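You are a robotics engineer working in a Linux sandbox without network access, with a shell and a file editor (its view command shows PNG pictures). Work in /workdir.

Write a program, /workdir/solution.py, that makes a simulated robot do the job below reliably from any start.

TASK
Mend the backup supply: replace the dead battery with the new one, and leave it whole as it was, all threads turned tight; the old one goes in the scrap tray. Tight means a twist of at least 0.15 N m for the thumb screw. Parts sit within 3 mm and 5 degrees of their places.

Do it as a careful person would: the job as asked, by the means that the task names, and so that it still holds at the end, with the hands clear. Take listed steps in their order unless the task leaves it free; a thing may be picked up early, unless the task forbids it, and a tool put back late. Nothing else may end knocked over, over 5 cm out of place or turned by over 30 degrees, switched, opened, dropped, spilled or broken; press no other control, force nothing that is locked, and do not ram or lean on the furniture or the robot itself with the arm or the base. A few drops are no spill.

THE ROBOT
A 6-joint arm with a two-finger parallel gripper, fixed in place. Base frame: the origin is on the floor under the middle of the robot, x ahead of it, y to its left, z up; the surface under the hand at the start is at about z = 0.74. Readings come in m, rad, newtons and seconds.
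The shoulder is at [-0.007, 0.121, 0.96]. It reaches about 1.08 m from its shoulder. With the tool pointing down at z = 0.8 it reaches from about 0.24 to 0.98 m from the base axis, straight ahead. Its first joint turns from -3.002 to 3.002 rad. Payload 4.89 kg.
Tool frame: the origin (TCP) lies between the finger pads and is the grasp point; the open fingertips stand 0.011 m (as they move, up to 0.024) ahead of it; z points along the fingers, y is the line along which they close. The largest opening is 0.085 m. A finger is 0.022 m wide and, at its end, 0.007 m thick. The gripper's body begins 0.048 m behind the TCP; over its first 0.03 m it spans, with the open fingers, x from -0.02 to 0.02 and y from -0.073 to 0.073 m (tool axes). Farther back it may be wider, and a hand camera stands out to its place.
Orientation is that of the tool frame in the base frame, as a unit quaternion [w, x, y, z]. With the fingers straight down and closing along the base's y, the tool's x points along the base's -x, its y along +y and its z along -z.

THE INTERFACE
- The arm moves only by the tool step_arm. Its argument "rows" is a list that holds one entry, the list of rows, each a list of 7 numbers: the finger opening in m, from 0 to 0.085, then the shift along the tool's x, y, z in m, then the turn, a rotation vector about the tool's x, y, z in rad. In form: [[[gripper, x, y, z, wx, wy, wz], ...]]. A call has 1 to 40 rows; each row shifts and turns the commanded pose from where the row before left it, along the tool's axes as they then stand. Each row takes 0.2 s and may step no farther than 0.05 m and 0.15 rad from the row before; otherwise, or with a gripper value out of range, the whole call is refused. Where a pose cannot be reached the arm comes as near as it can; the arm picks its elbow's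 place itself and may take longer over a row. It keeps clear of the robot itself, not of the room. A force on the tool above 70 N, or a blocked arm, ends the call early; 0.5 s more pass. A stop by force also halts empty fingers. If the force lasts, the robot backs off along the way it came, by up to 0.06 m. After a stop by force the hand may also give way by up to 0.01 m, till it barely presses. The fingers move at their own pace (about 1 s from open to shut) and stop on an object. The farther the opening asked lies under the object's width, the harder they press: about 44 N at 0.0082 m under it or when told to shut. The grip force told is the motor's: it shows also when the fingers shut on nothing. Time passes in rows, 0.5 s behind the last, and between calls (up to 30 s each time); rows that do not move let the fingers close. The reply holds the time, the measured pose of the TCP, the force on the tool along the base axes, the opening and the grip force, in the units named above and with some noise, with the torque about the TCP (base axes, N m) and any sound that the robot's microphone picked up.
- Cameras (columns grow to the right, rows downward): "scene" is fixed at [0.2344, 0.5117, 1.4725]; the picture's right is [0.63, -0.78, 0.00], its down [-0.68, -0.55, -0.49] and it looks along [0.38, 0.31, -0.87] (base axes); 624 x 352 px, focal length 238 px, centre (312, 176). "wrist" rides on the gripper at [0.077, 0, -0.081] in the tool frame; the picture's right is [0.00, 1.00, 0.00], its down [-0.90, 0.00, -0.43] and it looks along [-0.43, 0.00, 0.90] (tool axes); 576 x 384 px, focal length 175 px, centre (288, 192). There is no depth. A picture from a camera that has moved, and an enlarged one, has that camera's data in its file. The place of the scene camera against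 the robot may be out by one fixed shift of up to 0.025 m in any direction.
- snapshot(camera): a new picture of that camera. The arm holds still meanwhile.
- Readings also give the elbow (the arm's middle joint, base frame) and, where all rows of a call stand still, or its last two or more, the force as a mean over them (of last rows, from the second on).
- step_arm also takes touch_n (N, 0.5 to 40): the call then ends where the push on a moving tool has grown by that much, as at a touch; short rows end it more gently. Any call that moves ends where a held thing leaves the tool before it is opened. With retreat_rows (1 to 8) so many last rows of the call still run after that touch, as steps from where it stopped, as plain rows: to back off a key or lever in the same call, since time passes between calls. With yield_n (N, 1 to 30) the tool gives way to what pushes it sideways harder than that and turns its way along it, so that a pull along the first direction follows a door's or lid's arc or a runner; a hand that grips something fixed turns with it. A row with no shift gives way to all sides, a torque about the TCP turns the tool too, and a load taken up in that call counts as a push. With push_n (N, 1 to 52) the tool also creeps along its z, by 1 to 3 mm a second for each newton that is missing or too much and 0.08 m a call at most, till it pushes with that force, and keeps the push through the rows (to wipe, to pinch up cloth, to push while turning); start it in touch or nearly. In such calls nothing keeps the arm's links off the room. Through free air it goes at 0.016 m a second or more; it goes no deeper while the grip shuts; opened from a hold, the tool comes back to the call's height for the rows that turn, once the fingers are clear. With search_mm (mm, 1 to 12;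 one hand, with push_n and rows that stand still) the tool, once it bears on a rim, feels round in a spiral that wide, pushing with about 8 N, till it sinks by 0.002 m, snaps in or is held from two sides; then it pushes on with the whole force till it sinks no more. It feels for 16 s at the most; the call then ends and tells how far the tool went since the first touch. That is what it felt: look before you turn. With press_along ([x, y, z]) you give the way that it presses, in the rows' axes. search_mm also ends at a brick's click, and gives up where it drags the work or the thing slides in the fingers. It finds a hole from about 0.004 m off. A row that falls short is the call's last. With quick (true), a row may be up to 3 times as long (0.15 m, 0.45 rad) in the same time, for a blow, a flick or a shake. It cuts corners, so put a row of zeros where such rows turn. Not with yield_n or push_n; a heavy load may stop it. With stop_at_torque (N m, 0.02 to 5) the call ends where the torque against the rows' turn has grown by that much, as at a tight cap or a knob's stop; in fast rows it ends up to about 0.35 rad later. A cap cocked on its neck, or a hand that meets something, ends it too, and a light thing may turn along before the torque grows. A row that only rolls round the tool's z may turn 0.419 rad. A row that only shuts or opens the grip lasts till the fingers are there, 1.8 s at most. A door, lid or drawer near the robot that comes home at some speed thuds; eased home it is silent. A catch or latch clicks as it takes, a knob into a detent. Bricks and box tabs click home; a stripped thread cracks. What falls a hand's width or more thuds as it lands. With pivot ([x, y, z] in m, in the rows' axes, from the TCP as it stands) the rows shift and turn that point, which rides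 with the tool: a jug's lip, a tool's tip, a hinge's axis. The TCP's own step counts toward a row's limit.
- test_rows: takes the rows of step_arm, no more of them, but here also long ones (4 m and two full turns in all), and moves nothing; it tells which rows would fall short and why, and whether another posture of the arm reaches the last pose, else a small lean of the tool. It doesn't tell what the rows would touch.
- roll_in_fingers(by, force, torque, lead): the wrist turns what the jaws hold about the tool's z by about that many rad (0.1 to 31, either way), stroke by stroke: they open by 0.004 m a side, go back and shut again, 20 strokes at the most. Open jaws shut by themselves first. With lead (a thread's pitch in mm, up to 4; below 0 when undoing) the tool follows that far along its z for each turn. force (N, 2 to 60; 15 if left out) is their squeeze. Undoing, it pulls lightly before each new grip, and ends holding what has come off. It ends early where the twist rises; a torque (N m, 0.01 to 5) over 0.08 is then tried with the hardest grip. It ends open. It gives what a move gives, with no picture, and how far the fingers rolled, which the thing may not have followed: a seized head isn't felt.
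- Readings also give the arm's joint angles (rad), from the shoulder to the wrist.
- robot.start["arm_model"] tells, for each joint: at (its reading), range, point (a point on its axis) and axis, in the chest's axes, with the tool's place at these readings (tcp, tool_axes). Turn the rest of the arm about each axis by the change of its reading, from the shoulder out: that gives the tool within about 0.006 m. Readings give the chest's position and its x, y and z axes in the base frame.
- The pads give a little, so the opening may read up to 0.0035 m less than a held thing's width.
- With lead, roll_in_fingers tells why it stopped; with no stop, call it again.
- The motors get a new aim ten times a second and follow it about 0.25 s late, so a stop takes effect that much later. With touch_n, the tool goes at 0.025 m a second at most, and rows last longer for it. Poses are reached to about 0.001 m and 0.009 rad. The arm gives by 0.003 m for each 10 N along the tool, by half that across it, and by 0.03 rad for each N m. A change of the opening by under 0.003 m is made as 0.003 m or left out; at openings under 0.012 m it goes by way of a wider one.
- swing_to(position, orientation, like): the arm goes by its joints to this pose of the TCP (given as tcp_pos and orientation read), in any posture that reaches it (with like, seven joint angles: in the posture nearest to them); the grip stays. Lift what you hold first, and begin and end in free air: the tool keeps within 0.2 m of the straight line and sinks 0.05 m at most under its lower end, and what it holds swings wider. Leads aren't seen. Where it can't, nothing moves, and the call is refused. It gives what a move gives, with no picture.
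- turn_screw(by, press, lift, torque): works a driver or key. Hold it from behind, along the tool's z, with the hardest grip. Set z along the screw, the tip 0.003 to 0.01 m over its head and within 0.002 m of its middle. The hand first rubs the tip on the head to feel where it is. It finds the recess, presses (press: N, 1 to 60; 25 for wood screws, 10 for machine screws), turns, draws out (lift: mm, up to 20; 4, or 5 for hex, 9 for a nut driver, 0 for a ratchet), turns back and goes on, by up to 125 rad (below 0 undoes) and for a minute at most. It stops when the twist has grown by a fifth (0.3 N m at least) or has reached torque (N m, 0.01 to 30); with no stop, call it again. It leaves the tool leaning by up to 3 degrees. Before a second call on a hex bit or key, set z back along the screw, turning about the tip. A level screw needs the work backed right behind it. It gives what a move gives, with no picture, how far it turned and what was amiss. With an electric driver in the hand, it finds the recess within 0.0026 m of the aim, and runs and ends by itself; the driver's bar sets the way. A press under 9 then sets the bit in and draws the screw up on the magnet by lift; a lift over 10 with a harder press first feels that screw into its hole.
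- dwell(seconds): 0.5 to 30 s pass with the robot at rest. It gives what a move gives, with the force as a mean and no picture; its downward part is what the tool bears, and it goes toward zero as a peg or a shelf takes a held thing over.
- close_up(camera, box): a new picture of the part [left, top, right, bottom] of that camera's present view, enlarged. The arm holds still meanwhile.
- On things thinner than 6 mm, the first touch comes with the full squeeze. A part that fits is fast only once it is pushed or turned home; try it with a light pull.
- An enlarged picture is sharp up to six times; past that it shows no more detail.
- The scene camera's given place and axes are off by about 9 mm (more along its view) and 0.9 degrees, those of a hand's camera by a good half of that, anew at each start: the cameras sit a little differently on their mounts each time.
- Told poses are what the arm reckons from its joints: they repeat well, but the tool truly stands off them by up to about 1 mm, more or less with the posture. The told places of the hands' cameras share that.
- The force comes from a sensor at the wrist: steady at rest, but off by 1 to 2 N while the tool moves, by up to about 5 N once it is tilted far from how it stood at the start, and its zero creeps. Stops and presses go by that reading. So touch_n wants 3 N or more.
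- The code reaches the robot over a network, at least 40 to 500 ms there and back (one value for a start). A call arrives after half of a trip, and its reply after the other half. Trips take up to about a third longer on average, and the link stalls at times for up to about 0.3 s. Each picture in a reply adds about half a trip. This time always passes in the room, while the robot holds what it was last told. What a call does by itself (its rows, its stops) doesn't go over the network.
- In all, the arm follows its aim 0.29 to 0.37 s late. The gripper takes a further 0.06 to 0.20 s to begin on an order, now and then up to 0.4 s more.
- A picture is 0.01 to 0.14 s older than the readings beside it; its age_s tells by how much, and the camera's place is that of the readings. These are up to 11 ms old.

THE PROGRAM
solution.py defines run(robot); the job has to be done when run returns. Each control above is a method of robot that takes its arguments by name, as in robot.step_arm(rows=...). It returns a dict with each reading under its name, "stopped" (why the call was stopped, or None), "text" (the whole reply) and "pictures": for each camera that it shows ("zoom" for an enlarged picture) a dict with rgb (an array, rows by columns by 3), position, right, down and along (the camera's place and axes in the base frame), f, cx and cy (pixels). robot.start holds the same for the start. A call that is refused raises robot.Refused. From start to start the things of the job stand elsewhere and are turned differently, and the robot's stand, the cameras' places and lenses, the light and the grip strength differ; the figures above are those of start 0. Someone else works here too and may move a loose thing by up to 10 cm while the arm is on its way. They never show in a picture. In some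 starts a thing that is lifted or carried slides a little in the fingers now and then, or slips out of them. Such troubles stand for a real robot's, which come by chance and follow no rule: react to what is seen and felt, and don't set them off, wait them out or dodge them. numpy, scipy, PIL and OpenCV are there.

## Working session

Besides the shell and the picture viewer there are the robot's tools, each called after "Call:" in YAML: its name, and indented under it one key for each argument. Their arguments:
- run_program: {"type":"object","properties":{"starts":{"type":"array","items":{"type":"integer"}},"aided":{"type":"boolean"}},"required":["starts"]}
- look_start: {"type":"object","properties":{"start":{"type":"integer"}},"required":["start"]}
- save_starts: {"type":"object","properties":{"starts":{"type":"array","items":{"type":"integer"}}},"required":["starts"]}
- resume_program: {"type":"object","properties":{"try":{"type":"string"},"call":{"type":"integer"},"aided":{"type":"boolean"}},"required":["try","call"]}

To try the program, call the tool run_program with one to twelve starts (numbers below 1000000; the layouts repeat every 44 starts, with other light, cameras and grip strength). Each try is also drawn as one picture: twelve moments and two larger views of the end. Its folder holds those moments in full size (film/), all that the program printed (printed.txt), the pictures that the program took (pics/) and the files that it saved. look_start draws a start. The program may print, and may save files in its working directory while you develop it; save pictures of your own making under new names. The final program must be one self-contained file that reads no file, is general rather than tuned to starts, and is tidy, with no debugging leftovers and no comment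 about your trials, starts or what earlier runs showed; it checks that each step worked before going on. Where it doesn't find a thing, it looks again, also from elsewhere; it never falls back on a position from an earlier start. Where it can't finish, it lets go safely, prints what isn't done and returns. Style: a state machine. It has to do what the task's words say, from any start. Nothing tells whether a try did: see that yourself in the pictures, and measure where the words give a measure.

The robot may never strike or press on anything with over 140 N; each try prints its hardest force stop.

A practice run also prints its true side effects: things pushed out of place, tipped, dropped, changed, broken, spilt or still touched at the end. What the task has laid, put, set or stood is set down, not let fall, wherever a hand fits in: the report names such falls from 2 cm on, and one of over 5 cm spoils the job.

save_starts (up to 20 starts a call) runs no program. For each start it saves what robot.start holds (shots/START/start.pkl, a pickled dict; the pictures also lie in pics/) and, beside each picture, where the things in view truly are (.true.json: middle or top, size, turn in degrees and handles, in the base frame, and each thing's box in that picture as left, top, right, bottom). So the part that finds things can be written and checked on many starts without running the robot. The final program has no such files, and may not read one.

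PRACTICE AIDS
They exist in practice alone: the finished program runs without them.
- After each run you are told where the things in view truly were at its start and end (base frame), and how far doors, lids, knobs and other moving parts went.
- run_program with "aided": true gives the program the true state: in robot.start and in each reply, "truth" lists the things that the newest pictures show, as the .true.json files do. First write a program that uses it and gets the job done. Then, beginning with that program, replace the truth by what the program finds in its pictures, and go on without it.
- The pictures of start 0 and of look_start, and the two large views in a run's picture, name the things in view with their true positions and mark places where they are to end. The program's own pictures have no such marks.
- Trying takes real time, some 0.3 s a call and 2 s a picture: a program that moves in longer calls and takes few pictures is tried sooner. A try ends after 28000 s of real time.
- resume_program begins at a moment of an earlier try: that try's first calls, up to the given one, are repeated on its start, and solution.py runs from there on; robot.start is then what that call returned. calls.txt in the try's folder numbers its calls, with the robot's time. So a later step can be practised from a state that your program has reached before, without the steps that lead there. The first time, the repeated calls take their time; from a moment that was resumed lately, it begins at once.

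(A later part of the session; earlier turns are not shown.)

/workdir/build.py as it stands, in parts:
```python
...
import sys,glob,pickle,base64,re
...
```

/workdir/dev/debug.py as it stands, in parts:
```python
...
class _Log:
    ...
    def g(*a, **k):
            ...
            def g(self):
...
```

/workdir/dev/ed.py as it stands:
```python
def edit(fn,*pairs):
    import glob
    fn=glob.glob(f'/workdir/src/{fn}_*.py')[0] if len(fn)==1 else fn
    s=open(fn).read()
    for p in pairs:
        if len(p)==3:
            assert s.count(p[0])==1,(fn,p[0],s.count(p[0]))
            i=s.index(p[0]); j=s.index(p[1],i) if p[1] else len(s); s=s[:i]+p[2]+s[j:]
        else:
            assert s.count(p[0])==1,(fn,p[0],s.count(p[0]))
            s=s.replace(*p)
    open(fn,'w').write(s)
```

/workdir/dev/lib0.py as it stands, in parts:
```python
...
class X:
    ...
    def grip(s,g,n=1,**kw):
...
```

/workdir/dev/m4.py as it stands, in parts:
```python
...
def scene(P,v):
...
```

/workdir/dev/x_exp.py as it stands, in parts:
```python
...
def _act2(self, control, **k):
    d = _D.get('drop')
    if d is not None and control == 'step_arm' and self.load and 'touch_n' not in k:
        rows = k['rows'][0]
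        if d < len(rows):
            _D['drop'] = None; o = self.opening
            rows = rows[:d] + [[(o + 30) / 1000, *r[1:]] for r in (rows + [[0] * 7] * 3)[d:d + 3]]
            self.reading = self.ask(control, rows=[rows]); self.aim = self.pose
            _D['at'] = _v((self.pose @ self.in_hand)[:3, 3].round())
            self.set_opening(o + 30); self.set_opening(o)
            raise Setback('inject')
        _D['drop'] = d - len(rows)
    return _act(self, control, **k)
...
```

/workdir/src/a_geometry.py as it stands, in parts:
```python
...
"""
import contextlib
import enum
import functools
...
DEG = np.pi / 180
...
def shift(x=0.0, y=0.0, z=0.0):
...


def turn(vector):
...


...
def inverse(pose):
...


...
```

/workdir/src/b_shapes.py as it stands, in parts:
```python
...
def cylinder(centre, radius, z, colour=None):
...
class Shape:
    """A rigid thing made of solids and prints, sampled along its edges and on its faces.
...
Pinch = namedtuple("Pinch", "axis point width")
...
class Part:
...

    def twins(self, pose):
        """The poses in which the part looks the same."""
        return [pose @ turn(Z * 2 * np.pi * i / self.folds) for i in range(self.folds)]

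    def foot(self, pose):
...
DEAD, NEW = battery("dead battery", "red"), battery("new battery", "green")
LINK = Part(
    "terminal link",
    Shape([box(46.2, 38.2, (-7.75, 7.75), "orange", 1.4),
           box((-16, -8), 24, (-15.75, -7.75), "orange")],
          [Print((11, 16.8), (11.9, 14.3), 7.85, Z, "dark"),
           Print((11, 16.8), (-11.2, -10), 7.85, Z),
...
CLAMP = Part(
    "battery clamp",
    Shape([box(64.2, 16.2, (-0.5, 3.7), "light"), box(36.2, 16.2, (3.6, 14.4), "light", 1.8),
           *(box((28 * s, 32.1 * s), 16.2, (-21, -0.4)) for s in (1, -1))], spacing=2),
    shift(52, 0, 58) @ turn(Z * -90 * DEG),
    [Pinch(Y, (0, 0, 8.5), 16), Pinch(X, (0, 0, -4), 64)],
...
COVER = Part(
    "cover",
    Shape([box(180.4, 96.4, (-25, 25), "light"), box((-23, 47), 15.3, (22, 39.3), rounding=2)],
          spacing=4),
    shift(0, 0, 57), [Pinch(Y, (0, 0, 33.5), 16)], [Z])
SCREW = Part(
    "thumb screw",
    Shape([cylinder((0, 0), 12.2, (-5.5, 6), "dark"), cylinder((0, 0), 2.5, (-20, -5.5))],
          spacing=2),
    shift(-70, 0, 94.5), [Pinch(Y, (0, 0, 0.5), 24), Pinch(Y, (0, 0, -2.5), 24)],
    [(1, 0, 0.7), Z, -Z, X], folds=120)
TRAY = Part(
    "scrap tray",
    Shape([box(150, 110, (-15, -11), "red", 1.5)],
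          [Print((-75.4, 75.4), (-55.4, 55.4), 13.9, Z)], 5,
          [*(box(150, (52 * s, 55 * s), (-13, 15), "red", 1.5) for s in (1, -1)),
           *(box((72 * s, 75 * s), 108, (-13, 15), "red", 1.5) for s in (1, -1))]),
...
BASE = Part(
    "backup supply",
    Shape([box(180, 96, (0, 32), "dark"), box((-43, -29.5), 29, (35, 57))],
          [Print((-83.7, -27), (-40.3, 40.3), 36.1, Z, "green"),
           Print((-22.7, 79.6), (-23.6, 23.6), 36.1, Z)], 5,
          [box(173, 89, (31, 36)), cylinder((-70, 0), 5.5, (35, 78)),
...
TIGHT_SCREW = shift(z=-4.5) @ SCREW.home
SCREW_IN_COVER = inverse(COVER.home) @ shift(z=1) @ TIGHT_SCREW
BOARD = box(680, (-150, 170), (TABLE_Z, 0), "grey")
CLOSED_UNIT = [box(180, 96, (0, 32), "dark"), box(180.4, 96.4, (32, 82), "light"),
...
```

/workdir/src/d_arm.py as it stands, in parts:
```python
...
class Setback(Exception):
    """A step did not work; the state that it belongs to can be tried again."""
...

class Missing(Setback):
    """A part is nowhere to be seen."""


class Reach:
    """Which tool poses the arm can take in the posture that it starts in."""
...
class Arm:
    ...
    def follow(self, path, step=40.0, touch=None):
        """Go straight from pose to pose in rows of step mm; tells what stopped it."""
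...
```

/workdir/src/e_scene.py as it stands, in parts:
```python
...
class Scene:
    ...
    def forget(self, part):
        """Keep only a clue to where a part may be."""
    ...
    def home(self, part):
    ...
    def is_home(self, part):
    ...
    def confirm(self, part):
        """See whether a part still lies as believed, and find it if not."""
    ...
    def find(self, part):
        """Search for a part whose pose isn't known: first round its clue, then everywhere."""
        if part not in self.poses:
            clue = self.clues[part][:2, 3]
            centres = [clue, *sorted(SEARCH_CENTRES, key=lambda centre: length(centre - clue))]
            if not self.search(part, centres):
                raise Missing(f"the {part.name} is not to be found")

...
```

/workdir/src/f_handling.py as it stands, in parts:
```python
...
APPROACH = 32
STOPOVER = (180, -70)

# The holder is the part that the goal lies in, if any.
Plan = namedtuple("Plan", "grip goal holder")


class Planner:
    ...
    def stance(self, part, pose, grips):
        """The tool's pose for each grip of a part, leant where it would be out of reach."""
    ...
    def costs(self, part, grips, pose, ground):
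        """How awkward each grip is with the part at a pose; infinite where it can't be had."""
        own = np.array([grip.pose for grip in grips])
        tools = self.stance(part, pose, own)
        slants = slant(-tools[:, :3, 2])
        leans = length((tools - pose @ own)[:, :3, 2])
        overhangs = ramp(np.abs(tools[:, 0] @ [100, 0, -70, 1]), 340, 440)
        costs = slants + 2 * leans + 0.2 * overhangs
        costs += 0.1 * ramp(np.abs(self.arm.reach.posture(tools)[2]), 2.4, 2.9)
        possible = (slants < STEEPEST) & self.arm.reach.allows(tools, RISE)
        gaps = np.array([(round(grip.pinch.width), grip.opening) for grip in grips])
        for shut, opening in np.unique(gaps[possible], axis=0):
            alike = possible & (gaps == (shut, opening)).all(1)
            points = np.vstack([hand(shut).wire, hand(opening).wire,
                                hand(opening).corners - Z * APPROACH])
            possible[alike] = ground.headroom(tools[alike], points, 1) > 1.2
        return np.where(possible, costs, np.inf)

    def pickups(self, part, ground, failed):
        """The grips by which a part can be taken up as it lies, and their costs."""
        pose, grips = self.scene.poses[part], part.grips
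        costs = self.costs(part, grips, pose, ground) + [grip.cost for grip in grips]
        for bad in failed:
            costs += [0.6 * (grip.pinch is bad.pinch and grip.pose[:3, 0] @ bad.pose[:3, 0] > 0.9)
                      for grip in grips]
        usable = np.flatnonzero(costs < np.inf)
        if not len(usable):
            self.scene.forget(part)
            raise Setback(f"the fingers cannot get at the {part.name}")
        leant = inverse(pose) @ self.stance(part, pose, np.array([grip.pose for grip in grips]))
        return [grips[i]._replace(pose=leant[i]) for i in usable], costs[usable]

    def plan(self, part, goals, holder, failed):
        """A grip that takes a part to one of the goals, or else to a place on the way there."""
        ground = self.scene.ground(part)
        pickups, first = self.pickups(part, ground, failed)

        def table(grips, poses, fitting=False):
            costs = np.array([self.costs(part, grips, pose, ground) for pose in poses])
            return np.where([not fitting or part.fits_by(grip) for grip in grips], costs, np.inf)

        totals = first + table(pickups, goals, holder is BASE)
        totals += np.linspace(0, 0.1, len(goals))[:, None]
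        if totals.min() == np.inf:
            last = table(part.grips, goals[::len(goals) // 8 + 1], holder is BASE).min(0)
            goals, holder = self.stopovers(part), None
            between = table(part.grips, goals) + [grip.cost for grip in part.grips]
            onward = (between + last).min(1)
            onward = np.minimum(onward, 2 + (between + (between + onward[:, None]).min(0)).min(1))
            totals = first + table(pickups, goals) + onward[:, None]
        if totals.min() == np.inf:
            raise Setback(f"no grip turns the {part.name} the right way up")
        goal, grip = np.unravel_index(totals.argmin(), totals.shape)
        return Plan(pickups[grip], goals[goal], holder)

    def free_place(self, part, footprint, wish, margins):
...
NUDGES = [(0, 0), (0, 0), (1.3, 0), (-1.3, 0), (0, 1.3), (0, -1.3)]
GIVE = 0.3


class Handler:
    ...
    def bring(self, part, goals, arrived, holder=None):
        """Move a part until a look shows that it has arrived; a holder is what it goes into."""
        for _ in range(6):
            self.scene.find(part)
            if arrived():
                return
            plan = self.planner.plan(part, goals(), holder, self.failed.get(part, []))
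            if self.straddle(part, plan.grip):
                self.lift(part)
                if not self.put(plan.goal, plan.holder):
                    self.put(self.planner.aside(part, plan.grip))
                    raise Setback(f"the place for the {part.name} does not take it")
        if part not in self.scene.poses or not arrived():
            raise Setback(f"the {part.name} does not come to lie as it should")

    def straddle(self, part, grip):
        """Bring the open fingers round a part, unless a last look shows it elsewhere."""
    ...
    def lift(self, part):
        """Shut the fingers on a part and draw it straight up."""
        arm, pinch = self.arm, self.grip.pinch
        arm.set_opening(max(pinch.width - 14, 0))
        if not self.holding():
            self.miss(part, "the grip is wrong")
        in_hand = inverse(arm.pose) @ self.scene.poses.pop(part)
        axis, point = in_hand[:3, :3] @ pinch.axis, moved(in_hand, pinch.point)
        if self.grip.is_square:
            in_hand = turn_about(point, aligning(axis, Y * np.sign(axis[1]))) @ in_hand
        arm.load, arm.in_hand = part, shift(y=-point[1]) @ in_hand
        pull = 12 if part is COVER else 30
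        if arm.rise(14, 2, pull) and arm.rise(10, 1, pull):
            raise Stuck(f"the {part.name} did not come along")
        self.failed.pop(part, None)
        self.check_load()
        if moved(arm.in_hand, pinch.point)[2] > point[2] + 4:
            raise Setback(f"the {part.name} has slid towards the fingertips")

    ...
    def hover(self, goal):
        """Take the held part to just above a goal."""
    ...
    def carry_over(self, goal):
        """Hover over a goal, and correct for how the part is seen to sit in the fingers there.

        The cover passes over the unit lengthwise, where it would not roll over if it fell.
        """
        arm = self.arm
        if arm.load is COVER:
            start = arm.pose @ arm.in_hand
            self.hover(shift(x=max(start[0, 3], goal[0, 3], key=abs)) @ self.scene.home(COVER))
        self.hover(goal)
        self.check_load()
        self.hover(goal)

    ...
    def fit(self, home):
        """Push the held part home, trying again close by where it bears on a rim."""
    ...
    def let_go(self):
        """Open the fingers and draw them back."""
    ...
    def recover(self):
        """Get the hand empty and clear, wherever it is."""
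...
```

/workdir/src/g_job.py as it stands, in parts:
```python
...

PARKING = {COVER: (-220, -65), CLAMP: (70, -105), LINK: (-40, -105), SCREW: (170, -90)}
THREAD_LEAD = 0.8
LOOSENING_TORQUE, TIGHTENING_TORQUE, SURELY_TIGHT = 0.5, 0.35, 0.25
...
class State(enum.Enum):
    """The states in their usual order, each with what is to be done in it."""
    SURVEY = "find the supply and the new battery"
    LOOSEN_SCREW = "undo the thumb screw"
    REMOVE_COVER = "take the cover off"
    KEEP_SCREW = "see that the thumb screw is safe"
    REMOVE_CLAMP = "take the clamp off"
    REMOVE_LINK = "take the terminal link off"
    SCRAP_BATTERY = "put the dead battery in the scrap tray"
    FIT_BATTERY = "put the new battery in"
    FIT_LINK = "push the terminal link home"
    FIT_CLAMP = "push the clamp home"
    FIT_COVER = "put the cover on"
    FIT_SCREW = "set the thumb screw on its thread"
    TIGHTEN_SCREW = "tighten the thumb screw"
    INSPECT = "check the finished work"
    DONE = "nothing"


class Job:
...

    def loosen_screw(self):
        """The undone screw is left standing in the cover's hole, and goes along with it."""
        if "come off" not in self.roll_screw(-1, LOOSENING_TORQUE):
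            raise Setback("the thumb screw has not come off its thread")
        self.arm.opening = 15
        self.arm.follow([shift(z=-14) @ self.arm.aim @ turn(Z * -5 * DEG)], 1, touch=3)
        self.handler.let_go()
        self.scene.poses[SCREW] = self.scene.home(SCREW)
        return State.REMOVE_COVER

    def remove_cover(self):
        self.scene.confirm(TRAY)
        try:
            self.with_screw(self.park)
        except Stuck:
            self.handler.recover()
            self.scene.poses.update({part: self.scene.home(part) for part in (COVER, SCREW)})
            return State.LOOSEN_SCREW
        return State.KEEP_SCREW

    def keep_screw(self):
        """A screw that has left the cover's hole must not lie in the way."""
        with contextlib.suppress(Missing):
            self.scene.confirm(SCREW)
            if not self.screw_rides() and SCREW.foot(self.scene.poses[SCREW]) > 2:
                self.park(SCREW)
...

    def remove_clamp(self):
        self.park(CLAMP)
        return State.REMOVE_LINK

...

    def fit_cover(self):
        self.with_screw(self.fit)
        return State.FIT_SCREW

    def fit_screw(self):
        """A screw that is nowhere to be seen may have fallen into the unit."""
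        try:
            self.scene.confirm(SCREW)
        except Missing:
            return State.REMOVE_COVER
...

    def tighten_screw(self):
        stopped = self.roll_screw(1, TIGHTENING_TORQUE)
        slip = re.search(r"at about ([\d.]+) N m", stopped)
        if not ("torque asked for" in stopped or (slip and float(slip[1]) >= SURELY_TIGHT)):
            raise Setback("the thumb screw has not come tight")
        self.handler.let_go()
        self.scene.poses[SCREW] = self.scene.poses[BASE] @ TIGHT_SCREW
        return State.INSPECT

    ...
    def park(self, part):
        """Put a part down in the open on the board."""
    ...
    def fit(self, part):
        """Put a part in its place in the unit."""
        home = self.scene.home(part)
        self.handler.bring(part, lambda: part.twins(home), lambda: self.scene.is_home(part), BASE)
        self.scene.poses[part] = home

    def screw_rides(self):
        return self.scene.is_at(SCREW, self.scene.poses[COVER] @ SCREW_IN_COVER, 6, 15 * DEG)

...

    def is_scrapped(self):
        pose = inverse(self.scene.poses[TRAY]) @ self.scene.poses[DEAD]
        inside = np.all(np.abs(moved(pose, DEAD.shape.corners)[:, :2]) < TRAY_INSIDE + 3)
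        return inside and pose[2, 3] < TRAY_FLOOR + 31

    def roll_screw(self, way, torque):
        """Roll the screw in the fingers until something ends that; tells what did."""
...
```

View /workdir/pics/m.png

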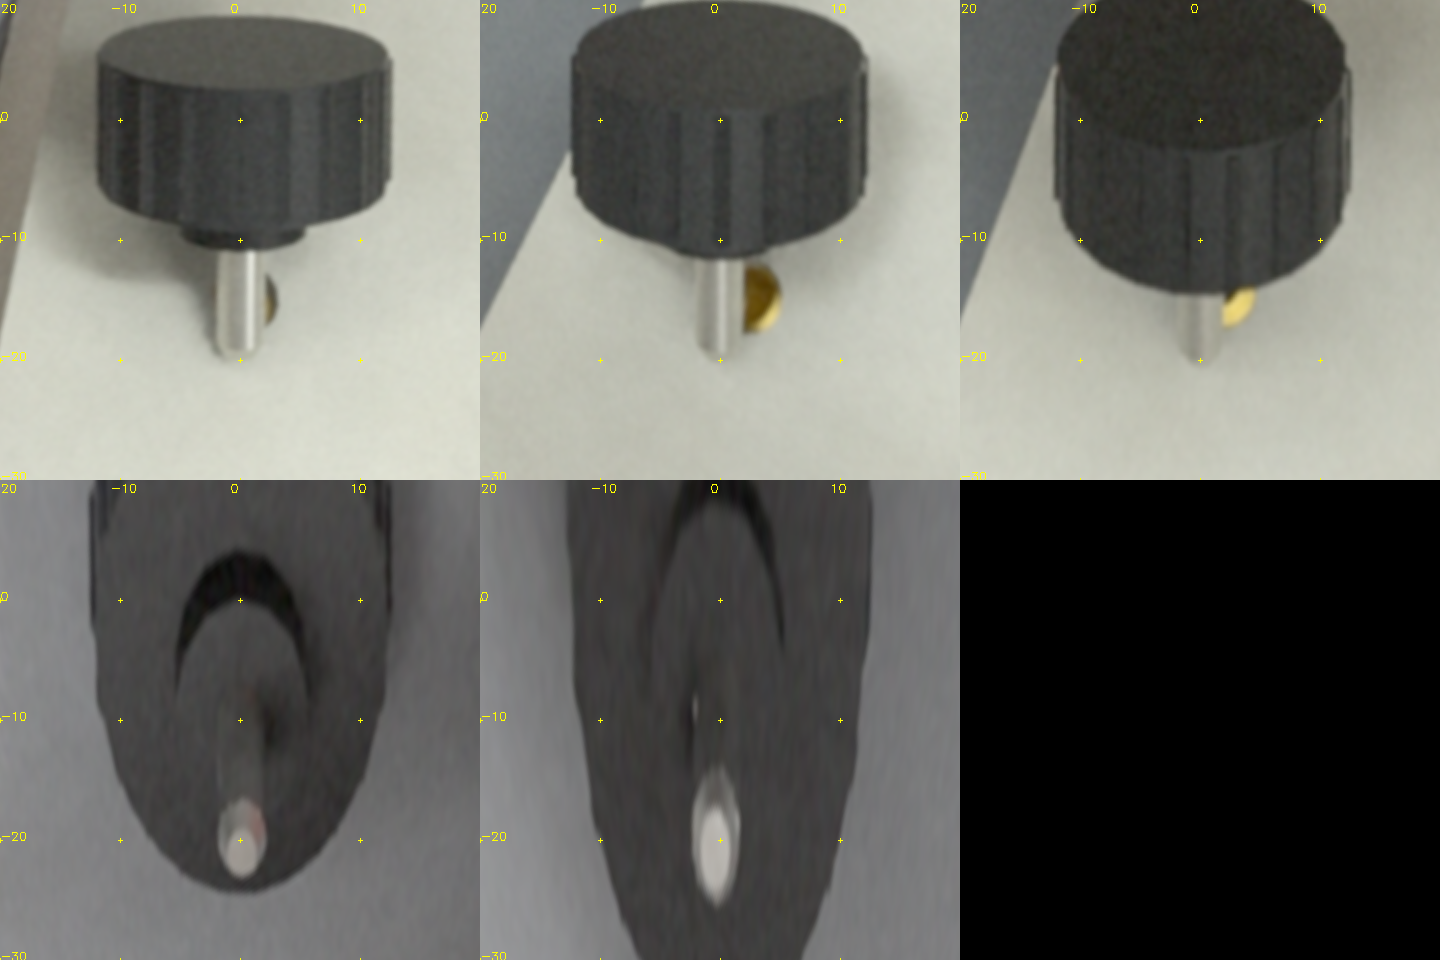

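```bash
cd /workdir && cp -r src dev/src_v1 && grep -h " roll " runs/029_start100/debug.txt | cut -c1-330; python - <<'E'
exec(open('dev/ed.py').read())
edit('b',
('''    Shape([cylinder((0, 0), 12.2, (-5.5, 6), "dark"), cylinder((0, 0), 2.5, (-20, -5.5))],
          spacing=2),
    shift(-70, 0, 94.5), [Pinch(Y, (0, 0, 0.5), 24), Pinch(Y, (0, 0, -2.5), 24)],
    [(1, 0, 0.7), Z, -Z, X], folds=120)
''','''    Shape([cylinder((0, 0), 12.2, (-5.2, 6), "dark"), cylinder((0, 0), 5.2, (-8, -5)),
           cylinder((0, 0), 2, (-18.8, -7.8))], spacing=2),
    shift(-70, 0, 94.5) @ turn(Z * 90 * DEG),
    [Pinch(Y, (0, 0, 0.5), 24), Pinch(Y, (0, 0, -2.5), 24)],
    [(1, 0, 0.72), Z, -Z, X], folds=120)
'''),
('''SCREW_IN_COVER = inverse(COVER.home) @ shift(z=1) @ TIGHT_SCREW
''',''))
edit('f',
('''# The holder is the part that the goal lies in, if any.
Plan = namedtuple("Plan", "grip goal holder")
''','''# Source and goal are poses of a part; the holder is the part that the goal lies in, if any.
Plan = namedtuple("Plan", "source grip goal holder")
'''),
('''        costs = slants + 2 * leans + 0.2 * overhangs
''','''        costs = slants + 0.3 * slants ** 2 + 2 * leans + 0.2 * overhangs
'''),
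('    def pickups(self','        def table(','''    def pickups(self, part, ground, failed):
        """The ways to take a part up as it lies, each as: its pose, a grip, the cost."""
        grips = part.grips
        penalties = np.array([grip.cost for grip in grips])
        for bad in failed:
            penalties += [0.6 * (grip.pinch is bad.pinch
                                 and grip.pose[:3, 0] @ bad.pose[:3, 0] > 0.9) for grip in grips]
        for pose in part.twins(self.scene.poses[part], most=12):
            costs = self.costs(part, grips, pose, ground) + penalties
            leant = inverse(pose) @ self.stance(part, pose, np.array([g.pose for g in grips]))
            for i in np.flatnonzero(costs < np.inf):
                yield pose, grips[i]._replace(pose=leant[i]), costs[i]

    def plan(self, part, goals, holder, failed):
        """A grip that takes a part to one of the goals, or else to a place on the way there."""
        ground = self.scene.ground(part)
        ways = list(self.pickups(part, ground, failed))
        if not ways:
            self.scene.forget(part)
            raise Setback(f"the fingers cannot get at the {part.name}")
        sources, pickups, first = zip(*ways)

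'''),
('''        return Plan(pickups[grip], goals[goal], holder)
''','''        return Plan(sources[way], pickups[way], goals[goal], holder)
'''),
('''        goal, grip = np.unravel''','''        goal, way = np.unravel'''),
('''            if self.straddle(part, plan.grip):
''','''            self.scene.poses[part] = plan.source
            if self.straddle(part, plan.grip):
'''),
('''        pull = 12 if part is COVER else 30
''','''        pull = 6 if part is SCREW else 30
'''),
('''        The cover passes over the unit lengthwise, where it would not roll over if it fell.
        """
        arm = self.arm
        if arm.load is COVER:
            start = arm.pose @ arm.in_hand
            self.hover(shift(x=max(start[0, 3], goal[0, 3], key=abs)) @ self.scene.home(COVER))
''','''        The cover passes lengthwise over the unit and clear of the tray, so that no edge
        would roll it over if it fell.
        """
        arm, passage = self.arm, self.scene.home(COVER) @ COVER_PASSAGE
        ends = sorted(pose[0, 3] for pose in (arm.pose @ arm.in_hand, goal))
        if arm.load is COVER and ends[0] < passage[0, 3] < ends[1]:
            self.hover(passage)
'''),
('''GIVE = 0.3
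''','''GIVE = 0.3
COVER_PASSAGE = shift(-160, -28) @ turn(Z * 18 * DEG)
'''))
edit('b',
('''    def twins(self, pose):
        """The poses in which the part looks the same."""
        return [pose @ turn(Z * 2 * np.pi * i / self.folds) for i in range(self.folds)]
''','''    def twins(self, pose, most=360):
        """Poses in which the part looks the same."""
        count = min(self.folds, most)
        return [pose @ turn(Z * 2 * np.pi * i / count) for i in range(count)]
'''))
edit('d',('''class Missing(Setback):
    """A part is nowhere to be seen."""


''',''))
edit('e',('raise Missing(','raise Setback('))
edit('a',('import contextlib\n',''))
edit('g',
('''PARKING = {COVER: (-220, -65), CLAMP: (70, -105), LINK: (-40, -105), SCREW: (170, -90)}
''','''PARKING = {COVER: (-230, -65), SCREW: (-60, -115), LINK: (25, -105), CLAMP: (100, -105)}
'''),
('''    REMOVE_COVER = "take the cover off"
    KEEP_SCREW = "see that the thumb screw is safe"
''','''    REMOVE_SCREW = "lay the thumb screw aside"
    REMOVE_COVER = "take the cover off"
'''),
('    def loosen_screw(','    def remove_clamp(','''    def loosen_screw(self):
        """The undone screw is left standing in its hole, to be taken by a handier grip."""
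        if "come off" not in self.roll_screw(-1, LOOSENING_TORQUE):
            raise Setback("the thumb screw has not come off its thread")
        self.arm.opening = 15
        self.arm.follow([shift(z=-14) @ self.arm.aim @ turn(Z * -5 * DEG)], 1, touch=3)
        self.handler.let_go()
        self.scene.poses[SCREW] = self.scene.home(SCREW)
        return State.REMOVE_SCREW

    def remove_screw(self):
        try:
            self.park(SCREW)
        except Stuck:
            self.handler.recover()
            self.scene.poses[SCREW] = self.scene.home(SCREW)
            return State.LOOSEN_SCREW
        return State.REMOVE_COVER

    def remove_cover(self):
        self.scene.confirm(TRAY)
        self.park(COVER)
        return State.FIT_COVER if self.scene.is_home(NEW) else State.REMOVE_CLAMP

'''),
('    def fit_cover(','    def tighten_screw(','''    def fit_cover(self):
        self.fit(COVER)
        return State.FIT_SCREW

    def fit_screw(self):
        self.fit(SCREW)
        return State.TIGHTEN_SCREW

'''),
('''        self.handler.bring(part, lambda: part.twins(home), lambda: self.scene.is_home(part), BASE)
''','''        self.handler.bring(part, lambda: part.twins(home, most=12),
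                           lambda: self.scene.is_home(part), BASE)
'''),
('    def screw_rides(','    def is_scrapped(',''))
edit('f',('STOPOVER = (180, -70)','STOPOVER = (220, -70)'))
E
python build.py cap=1500
```

```text
  32 roll t=135.2 (-70 -0.2 112.1) y59.4 u(1 -1.7) F(0.5 -0.5 0.2) gap=35.7/0.0 fingers rolled: -15.184 strokes: 6
  34 roll t=208.9 (-70.7 -1.2 115) y59.8 u(-0.5 -1.1) F(0 -0.4 0.1) gap=35.2/0.0 fingers rolled: -15.184 strokes: 6
  36 roll t=251.1 (-70.7 -0.2 121.8) y59.5 u(0.4 0.1) F(-0.3 0 -0.4) gap=23.9/39.6 fingers rolled: -8.901 strokes: 4 stopped: it has come off its thread and is still held
  191 roll t=648.5 (-70.9 -0.4 111.8) y120.6 u(-1.1 0.7) F(-0.3 0 0) gap=35.2/0.0 fingers rolled: 18.326 strokes: 7
  193 roll t=719.2 (-70.6 -0.4 111.8) y120.3 u(0.1 0.8) F(-0.4 0 -0.4) gap=35.7/0.0 fingers rolled: 18.326 strokes: 7
  197 roll t=742.8 (-70.5 -0.2 111.6) y-155.7 u(0.1 -0.6) F(-0.2 0.4 0.3) gap=35.7/0.1 fingers rolled: 1.728 strokes: 3 stopped: the twist at the wrist rose to the torque asked for
1794 lines
```

Call:
run_program:
  starts: [144,145,148,176]
  aided: true

```text
start 144: the program ran to its end; ended at 883 s after 252 calls; force stops 0; side effects: none; picture: runs/033_start144/film.png
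truly, at the start (base frame, m): new battery middle [0.823, 0.368, 0.781], turned 42.0 degrees; supply cover middle [0.566, 0.53, 0.816], turned -45.0 degrees; thumb screw middle [0.516, 0.58, 0.835], turned -45.0 degrees; ups scrap top [0.449, 0.76, 0.756], turned -45.0 degrees
truly, at the end (base frame, m): supply cover middle [0.566, 0.53, 0.817], turned -45.0 degrees; thumb screw middle [0.516, 0.58, 0.835], turned 160.0 degrees; dead battery middle [0.449, 0.76, 0.785], turned -45.0 degrees; ups scrap top [0.449, 0.76, 0.756], turned -45.0 degrees; backup supply unit middle [0.566, 0.53, 0.791], turned -45.0 degrees; grey job board middle [0.573, 0.537, 0.746], turned -45.0 degrees; scrap tray middle [0.449, 0.76, 0.767], turned -45.0 degrees; backup supply leaflet middle [0.744, 0.756, 0.873], turned -45.0 degrees
The supply is mended.

start 145: the program ran to its end; ended at 1520 s after 521 calls; force stops 0; side effects: none; picture: runs/033_start145/film.png
truly, at the start (base frame, m): new battery middle [0.841, 0.51, 0.781], turned -138.0 degrees; supply cover middle [0.566, 0.601, 0.816], turned -45.0 degrees; thumb screw middle [0.516, 0.651, 0.835], turned -45.0 degrees; ups scrap top [0.449, 0.831, 0.756], turned -45.0 degrees
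truly, at the end (base frame, m): supply cover middle [0.566, 0.602, 0.817], turned -45.0 degrees; thumb screw middle [0.599, 0.422, 0.761], turned -51.0 degrees; dead battery middle [0.433, 0.814, 0.785], turned -45.0 degrees; scrap tray middle [0.449, 0.831, 0.767], turned -45.0 degrees; backup supply unit middle [0.566, 0.601, 0.791], turned -45.0 degrees; grey job board middle [0.573, 0.608, 0.746], turned -45.0 degrees; backup supply leaflet middle [0.75, 0.83, 0.873], turned -44.0 degrees
Setback while trying to set the thumb screw on its thread: the place for the thumb screw does not take it.
Setback while trying to set the thumb screw on its thread: the place for the thumb screw does not take it.
Setback while trying to set the thumb screw on its thread: the place for the thumb screw does not take it.
Setback while trying to set the thumb screw on its thread: the place for the thumb screw does not take it.
TIME CAP

start 148: the program ran to its end; ended at 1204 s after 389 calls; force stops 0; side effects: none; picture: runs/033_start148/film.png
truly, at the start (base frame, m): new battery middle [0.764, 0.489, 0.781], turned -169.0 degrees; supply cover middle [0.566, 0.672, 0.816], turned -45.0 degrees; thumb screw middle [0.516, 0.721, 0.835], turned -45.0 degrees; ups scrap top [0.449, 0.902, 0.756], turned -45.0 degrees; backup supply unit middle [0.566, 0.672, 0.791], turned -45.0 degrees; grey job board middle [0.573, 0.679, 0.746], turned -45.0 degrees
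truly, at the end (base frame, m): supply cover middle [0.566, 0.673, 0.817], turned -45.0 degrees; thumb screw middle [0.516, 0.721, 0.835], turned 26.0 degrees; dead battery middle [0.444, 0.874, 0.785], turned 135.0 degrees; ups scrap top [0.449, 0.902, 0.756], turned -45.0 degrees; backup supply unit middle [0.566, 0.672, 0.791], turned -45.0 degrees; grey job board middle [0.573, 0.679, 0.746], turned -45.0 degrees; scrap tray middle [0.449, 0.902, 0.767], turned -45.0 degrees; backup supply leaflet middle [0.774, 0.883, 0.873], turned -46.0 degrees
Setback while trying to set the thumb screw on its thread: the place for the thumb screw does not take it.
Setback while trying to set the thumb screw on its thread: the place for the thumb screw does not take it.
The supply is mended.

start 176: the program ran to its end; ended at 853 s after 251 calls; force stops 0; side effects: none; picture: runs/033_start176/film.png
truly, at the start (base frame, m): new battery middle [0.597, 0.45, 0.781], turned -159.0 degrees; supply cover middle [0.424, 0.601, 0.816], turned -45.0 degrees; thumb screw middle [0.375, 0.651, 0.835], turned -45.0 degrees; ups scrap top [0.308, 0.831, 0.756], turned -45.0 degrees; blue staff t-shirt middle [0.772, 0.255, 0.784], its own corners (two of the hem, then the upper outer ends) [[0.712, 0.184, 0.743], [0.767, 0.276, 0.742], [0.806, 0.107, 0.752], [0.682, 0.249, 0.741]], the middle of its top edge [0.873, 0.311, 0.745], 12% lying open
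truly, at the end (base frame, m): supply cover middle [0.424, 0.601, 0.817], turned -45.0 degrees; thumb screw middle [0.375, 0.651, 0.835], turned -163.0 degrees; dead battery middle [0.308, 0.831, 0.785], turned -45.0 degrees; ups scrap top [0.308, 0.831, 0.756], turned -45.0 degrees; backup supply unit middle [0.424, 0.601, 0.791], turned -45.0 degrees; grey job board middle [0.431, 0.608, 0.746], turned -45.0 degrees; scrap tray middle [0.308, 0.831, 0.767], turned -45.0 degrees; backup supply leaflet middle [0.639, 0.794, 0.873], turned -45.0 degrees
The supply is mended.
```

```bash
cd /workdir && cat > dev/w.sh <<'E'
# w.sh RUN FROM TO [lines]
awk "/STATE $2/,/STATE $3/" /workdir/runs/$1/debug.txt | sed 's/thumb screw/S/; s/ t=[0-9.]*//; s/ [0-9.]*s TRUE/ T/; s/stopped in row \([0-9]*\): the force.*/touch\1/; s/ yaw [-0-9.]*//' | cut -c1-150 | head -${4:-30}
E
sh dev/w.sh 033_start145 REMOVE_SCREW REMOVE_COVER 40 | grep -v "step[0-9]* "; sh dev/w.sh 033_start145 FIT_SCREW TIGHTEN 44
```

```text
STATE REMOVE_SCREW after call 40
PLAN S grip (9 0 16.1) y-180.0 u(50 0 -86.6) open 42 goal (-60 -115 12.9) y90.0 u(81.2 0 58.4) 1.1s
SEE 42 S x1 q=1.00 (-70.3 -0.4 94.5) y-143.8 u(0 0) d(-0.4 -0.6 0) a(0 0 6.2) T (-69.9 0.3 86.9) tilt 0
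  44 step12T5 (-76.9 -6.1 110.4) y36.2 u(50 0.2 -86.6) F(-1.9 -1.1 0.7) gap=42.0/0.1
  46 step9T6 (-77.3 -5.9 110.6) y36.2 u(50 0.2 -86.6) F(-1.8 -1.9 0.3) gap=23.9/34.8 touch4
  47 step12T6 (-77.3 -5.3 121.6) y36.2 u(50 0.2 -86.6) F(-1.6 -1.2 -0.4) gap=23.9/34.8
SEE 48 S x1 q=0.88 (-70.2 -0.1 105.7) y-145.0 u(2.4 2.8) d(-0.1 -0.1 0.2) a(-2 0.3 -1.2) T (-69.9 0.3 97.9) tilt 0
SEE 50 S x1 q=0.94 (-60.9 -115.1 27.5) y93.2 u(82 -5.8 56.9) d(-0.7 0 0.1) a(0.7 -3.3 -1.6) T (-60.6 -109.3 21.9) tilt 53
  52 step4T5 (-59 -121.9 33.2) y-89.6 u(-38 2.7 -92.5) F(0.4 -1.5 0.1) gap=23.9/34.8
  53 step13T7 (-59 -122.1 30.5) y-89.5 u(-38.6 2.7 -92.2) F(0.5 -1.8 1.1) gap=23.9/34.3 touch9
SEE 56 S x1 q=0.93 (-60.4 -113.6 13) y89.6 u(81.8 0.2 57.6) d(0 1.1 -1) a(0 0.1 -0.2) T (-60.6 -109.3 8.9) tilt 54
SEE 58 cover x1 q=0.93 (-0.1 0.5 57) y0.1 u(0 0.1) d(-0.2 0.1 0) a(0 0 0) T (0.8 0.3 64.9) tilt 0
STATE REMOVE_COVER after call 58
STATE FIT_SCREW after call 206
PLAN S grip (-9 0 16.1) y0.0 u(50 0 -86.6) open 42 goal (-70.2 1.1 94.5) y150.0 u(0 0) 0.5s
  207 step12 (-60.5 -134.3 59.3) y-90.1 u(-41 0 -91.2) F(0.6 -1.6 -1) gap=42.4/0.1
SEE 208 S x1 q=0.97 (-60.1 -113.6 13) y-90.6 u(-81.2 0 58.4) d(0.2 0 0) a(0 0 -0.4) T (-60.6 -109.3 8.9) tilt 54
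  209 step12T5 (-59.8 -120.9 29.7) y-90.6 u(-40.8 0.1 -91.3) F(0.6 -2.1 -1) gap=42.4/0.3
  210 step3 (-59.8 -120.9 29.7) y-90.6 u(-40.8 0.1 -91.3) F(0.7 -2.5 -1.2) gap=23.9/35.1
  211 step9T6 (-60.3 -121.6 43.7) y-90.6 u(-40.8 0.1 -91.3) F(0.7 -1.6 -1.6) gap=23.9/35.5
SEE 212 S x1 q=0.83 (-60.5 -115.5 27.3) y-88.9 u(-82.3 2.3 56.8) d(-0.3 -1.1 0.3) a(1.1 -1.4 -0.2) T (-59.9 -110 22.9) tilt 54
  213 step24 (-61.6 -5 130.5) y149.7 u(52.3 1.5 -85.2) F(1.6 -1.4 -1.4) gap=23.9/34.5
SEE 214 S x1 q=0.90 (-70.7 0.5 117) y150.1 u(-0.6 -0.2) d(-0.7 0 0.8) a(-0.2 -0.6 -0.1) T (-70.6 1 108.9) tilt 3
  215 step2 (-61.5 -5 129.4) y149.2 u(52.9 1.5 -84.8) F(1.1 -1.8 -1) gap=23.9/34.7
  216 step4T5 (-60.8 -5.5 120.1) y149.8 u(53 1.5 -84.8) F(1.8 -1.4 -0.4) gap=23.9/34.7
  217 step15T4 (-60.7 -5.1 112.3) y149.8 u(53 1.5 -84.8) F(2.4 -1.4 -0.1) gap=23.9/34.5 touch10
  218 step4 (-60.8 -5.2 119.7) y149.8 u(53 1.5 -84.8) F(2.4 -2.3 -1.6) gap=23.9/34.6
SEE 219 S x1 q=0.86 (-70.1 0.1 106.5) y150.2 u(0 -0.5) d(-0.2 -0.3 0.2) a(0.1 -0.2 -0.1) T (-70.6 1 97.9) tilt 3
  220 step2 (-60.3 -4.4 119.6) y149.8 u(53 1.5 -84.8) F(2 -1.7 -1.3) gap=23.9/34.9
  221 step2T5 (-60.3 -4.4 119.6) y149.8 u(53 1.5 -84.8) F(1.6 -2 -1.2) gap=23.9/34.5
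  222 step15T4 (-60.3 -4.8 112) y149.8 u(53 1.5 -84.8) F(1.9 -1.6 -0.4) gap=23.9/35.1 touch9
  223 step4 (-61 -4.6 119.5) y149.8 u(52.7 1.5 -85) F(1.8 -2 -1.1) gap=23.9/34.6
SEE 224 S x1 q=0.84 (-70.2 0.9 106.2) y150.1 u(-0.2 -0.6) d(0.2 0.2 -0.1) a(0.1 0 0) T (-70.6 1 97.9) tilt 3
  225 step2 (-59.7 -4 120.2) y149.0 u(52.8 0.7 -84.9) F(1.8 -1.6 -1.2) gap=23.9/35.3
  226 step2T5 (-59.7 -4 120.2) y149.5 u(52.8 0.6 -84.9) F(2.2 -1.6 -1.5) gap=23.9/34.7
  227 step15T4 (-59.7 -4.5 112) y149.5 u(52.8 0.6 -84.9) F(1.9 -2 -0.4) gap=23.9/35.0 touch10
  228 step4 (-59.6 -4.6 119.6) y149.5 u(52.8 0.6 -84.9) F(1.5 -1.2 -1.8) gap=23.9/35.2
SEE 229 S x1 q=0.87 (-68.9 0.8 106.4) y150.1 u(-0.1 0.1) d(-0.1 0 0.1) a(0.1 -0.1 0) T (-69.2 1 97.9) tilt 3
  230 step2 (-62 -4.5 119.7) y149.5 u(52.8 0.6 -84.9) F(2.4 -1.6 -1.6) gap=23.9/34.6
  231 step2T5 (-62 -4.5 119.7) y149.5 u(52.8 0.6 -84.9) F(2.3 -1.6 -1.2) gap=23.9/34.9
  232 step15T4 (-61.8 -4.7 114.9) y149.5 u(52.8 0.6 -84.9) F(2.4 -2 -0.3) gap=23.9/35.1 touch7
  233 step4 (-62 -4.6 123) y149.5 u(52.8 0.6 -84.9) F(2 -2 -1.8) gap=23.9/35.0
SEE 234 S x1 q=0.89 (-71.4 0.5 110.1) y150.1 u(-1 0) d(0 -0.3 0.3) a(-0.2 -0.4 0) T (-72 1 101.9) tilt 3
  235 step2 (-61.1 -3 122.8) y149.5 u(53.6 0.4 -84.4) F(2 -2.4 -1.6) gap=23.9/34.8
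  236 step2T5 (-60.9 -3.1 119.9) y149.5 u(53.6 0.4 -84.4) F(1.9 -1.5 -1.7) gap=23.9/34.6
  237 step15T4 (-60.1 -3.5 115) y149.5 u(53.6 0.4 -84.4) F(1.8 -1.8 -0.6) gap=23.9/34.7 touch7
  238 step4 (-60.6 -3.2 122.9) y149.5 u(53.6 0.4 -84.4) F(2.3 -1.5 -1.3) gap=23.9/35.0
SEE 239 S x1 q=0.85 (-69.9 2.2 109.7) y150.1 u(0.3 0.1) d(0.2 0.2 -0.3) a(0.1 0.1 0) T (-69.9 3.1 100.9) tilt 3
  240 step2 (-60.5 -5.4 122.8) y149.5 u(53.6 0.4 -84.4) F(1.6 -1.4 -1.3) gap=23.9/34.9
  241 step2T5 (-60.4 -5.2 119.5) y149.5 u(53.6 0.4 -84.4) F(1.6 -1.3 -1.1) gap=23.9/35.1
  242 step15T4 (-60.5 -5.7 111.8) y149.5 u(53.6 0.4 -84.4) F(2 -1.3 -0.4) gap=23.9/34.3 touch10
  243 step4 (-60.5 -5.7 119.7) y149.5 u(53.6 0.4 -84.4) F(2 -1.3 -1.8) gap=23.9/34.1
SEE 244 S x1 q=0.86 (-69.9 -0.4 106.3) y150.0 u(0.4 0) d(-0.1 -0.1 -0.2) a(0.1 0 0) T (-69.9 0.3 97.9) tilt 3
  245 step33 (209.1 -72.1 48.7) y-0.9 u(53.3 0.5 -84.6) F(-2.1 0.4 -0.4) gap=23.9/34.6
  246 step2 (208.9 -69.6 46.2) y-0.9 u(53.3 0.5 -84.6) F(-1.7 -0.1 -0.2) gap=23.9/34.4
  247 step2 (208.9 -69.8 47.5) y-0.4 u(53.2 0.6 -84.7) F(-1.8 0.2 -0.3) gap=23.9/34.6
SEE 248 S x1 q=0.85 (218.7 -69.9 35) y0.9 u(-1.3 0.9) d(-0.9 -0.1 1) a(0.6 0.7 0.8) T (220.1 -70.1 25.9) tilt 3
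```

```bash
cd /workdir && ls && ls src dev && wc -l src/*.py && cat build.py
```

```text
build.py
dev
mk.sh
mont.py
pics
runs
shots
solution.py
src
start0
dev:
bench
bench.py
cal.py
cal0.pkl
cal0b.pkl
calt.py
d.sh
debug.py
ed.py
final_v1.py
geom0.py
i.sh
lib0.py
m1.py
m2.py
m3.py
m4.py
mkbench.py
moves.py
pp.py
s.sh
show.py
src_v1
t.py
t1.py
t2.py
v0.py
w.sh
x_drop.py
x_exp.py

src:
a_geometry.py
b_shapes.py
c_vision.py
d_arm.py
e_scene.py
f_handling.py
g_job.py
  120 src/a_geometry.py
  383 src/b_shapes.py
  310 src/c_vision.py
  179 src/d_arm.py
  242 src/e_scene.py
  300 src/f_handling.py
  176 src/g_job.py
 1710 total
"""build.py [final] [stop=STATE] [from=TRY:STATE] [extra=file]"""
import sys,glob,pickle,base64,re
src=''.join(open(f).read() for f in sorted(glob.glob('/workdir/src/*.py')))
opt=dict(a.split('=') for a in sys.argv[1:] if '=' in a)
if 'final' not in sys.argv:
    if 'from' in opt:
        t,state=opt.pop('from').split(':')
        n=int(re.search(rf'STATE {state} after call (\d+)',open(f'/workdir/runs/{t}/debug.txt').read())[1])
        f=open(f'/workdir/runs/{t}/log.pkl','rb'); L=[pickle.load(f) for _ in range(n+2)]
        start=L[0][2]; start['pictures']={'wrist':dict(start['pictures']['wrist'],rgb=None)}
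        opt['resume']=base64.b64encode(pickle.dumps((start,L[n+1][2]['state'],n))).decode(); opt['state']=state
        print('resume',t,'call',n)
    extra=open(opt.pop('extra')).read() if 'extra' in opt else ''
    src+=f'\nOPT = {opt!r}\n'+open('/workdir/dev/debug.py').read()+extra
open('/workdir/solution.py','w').write(src)
compile(src,'solution.py','exec'); print(src.count('\n'),'lines')
```

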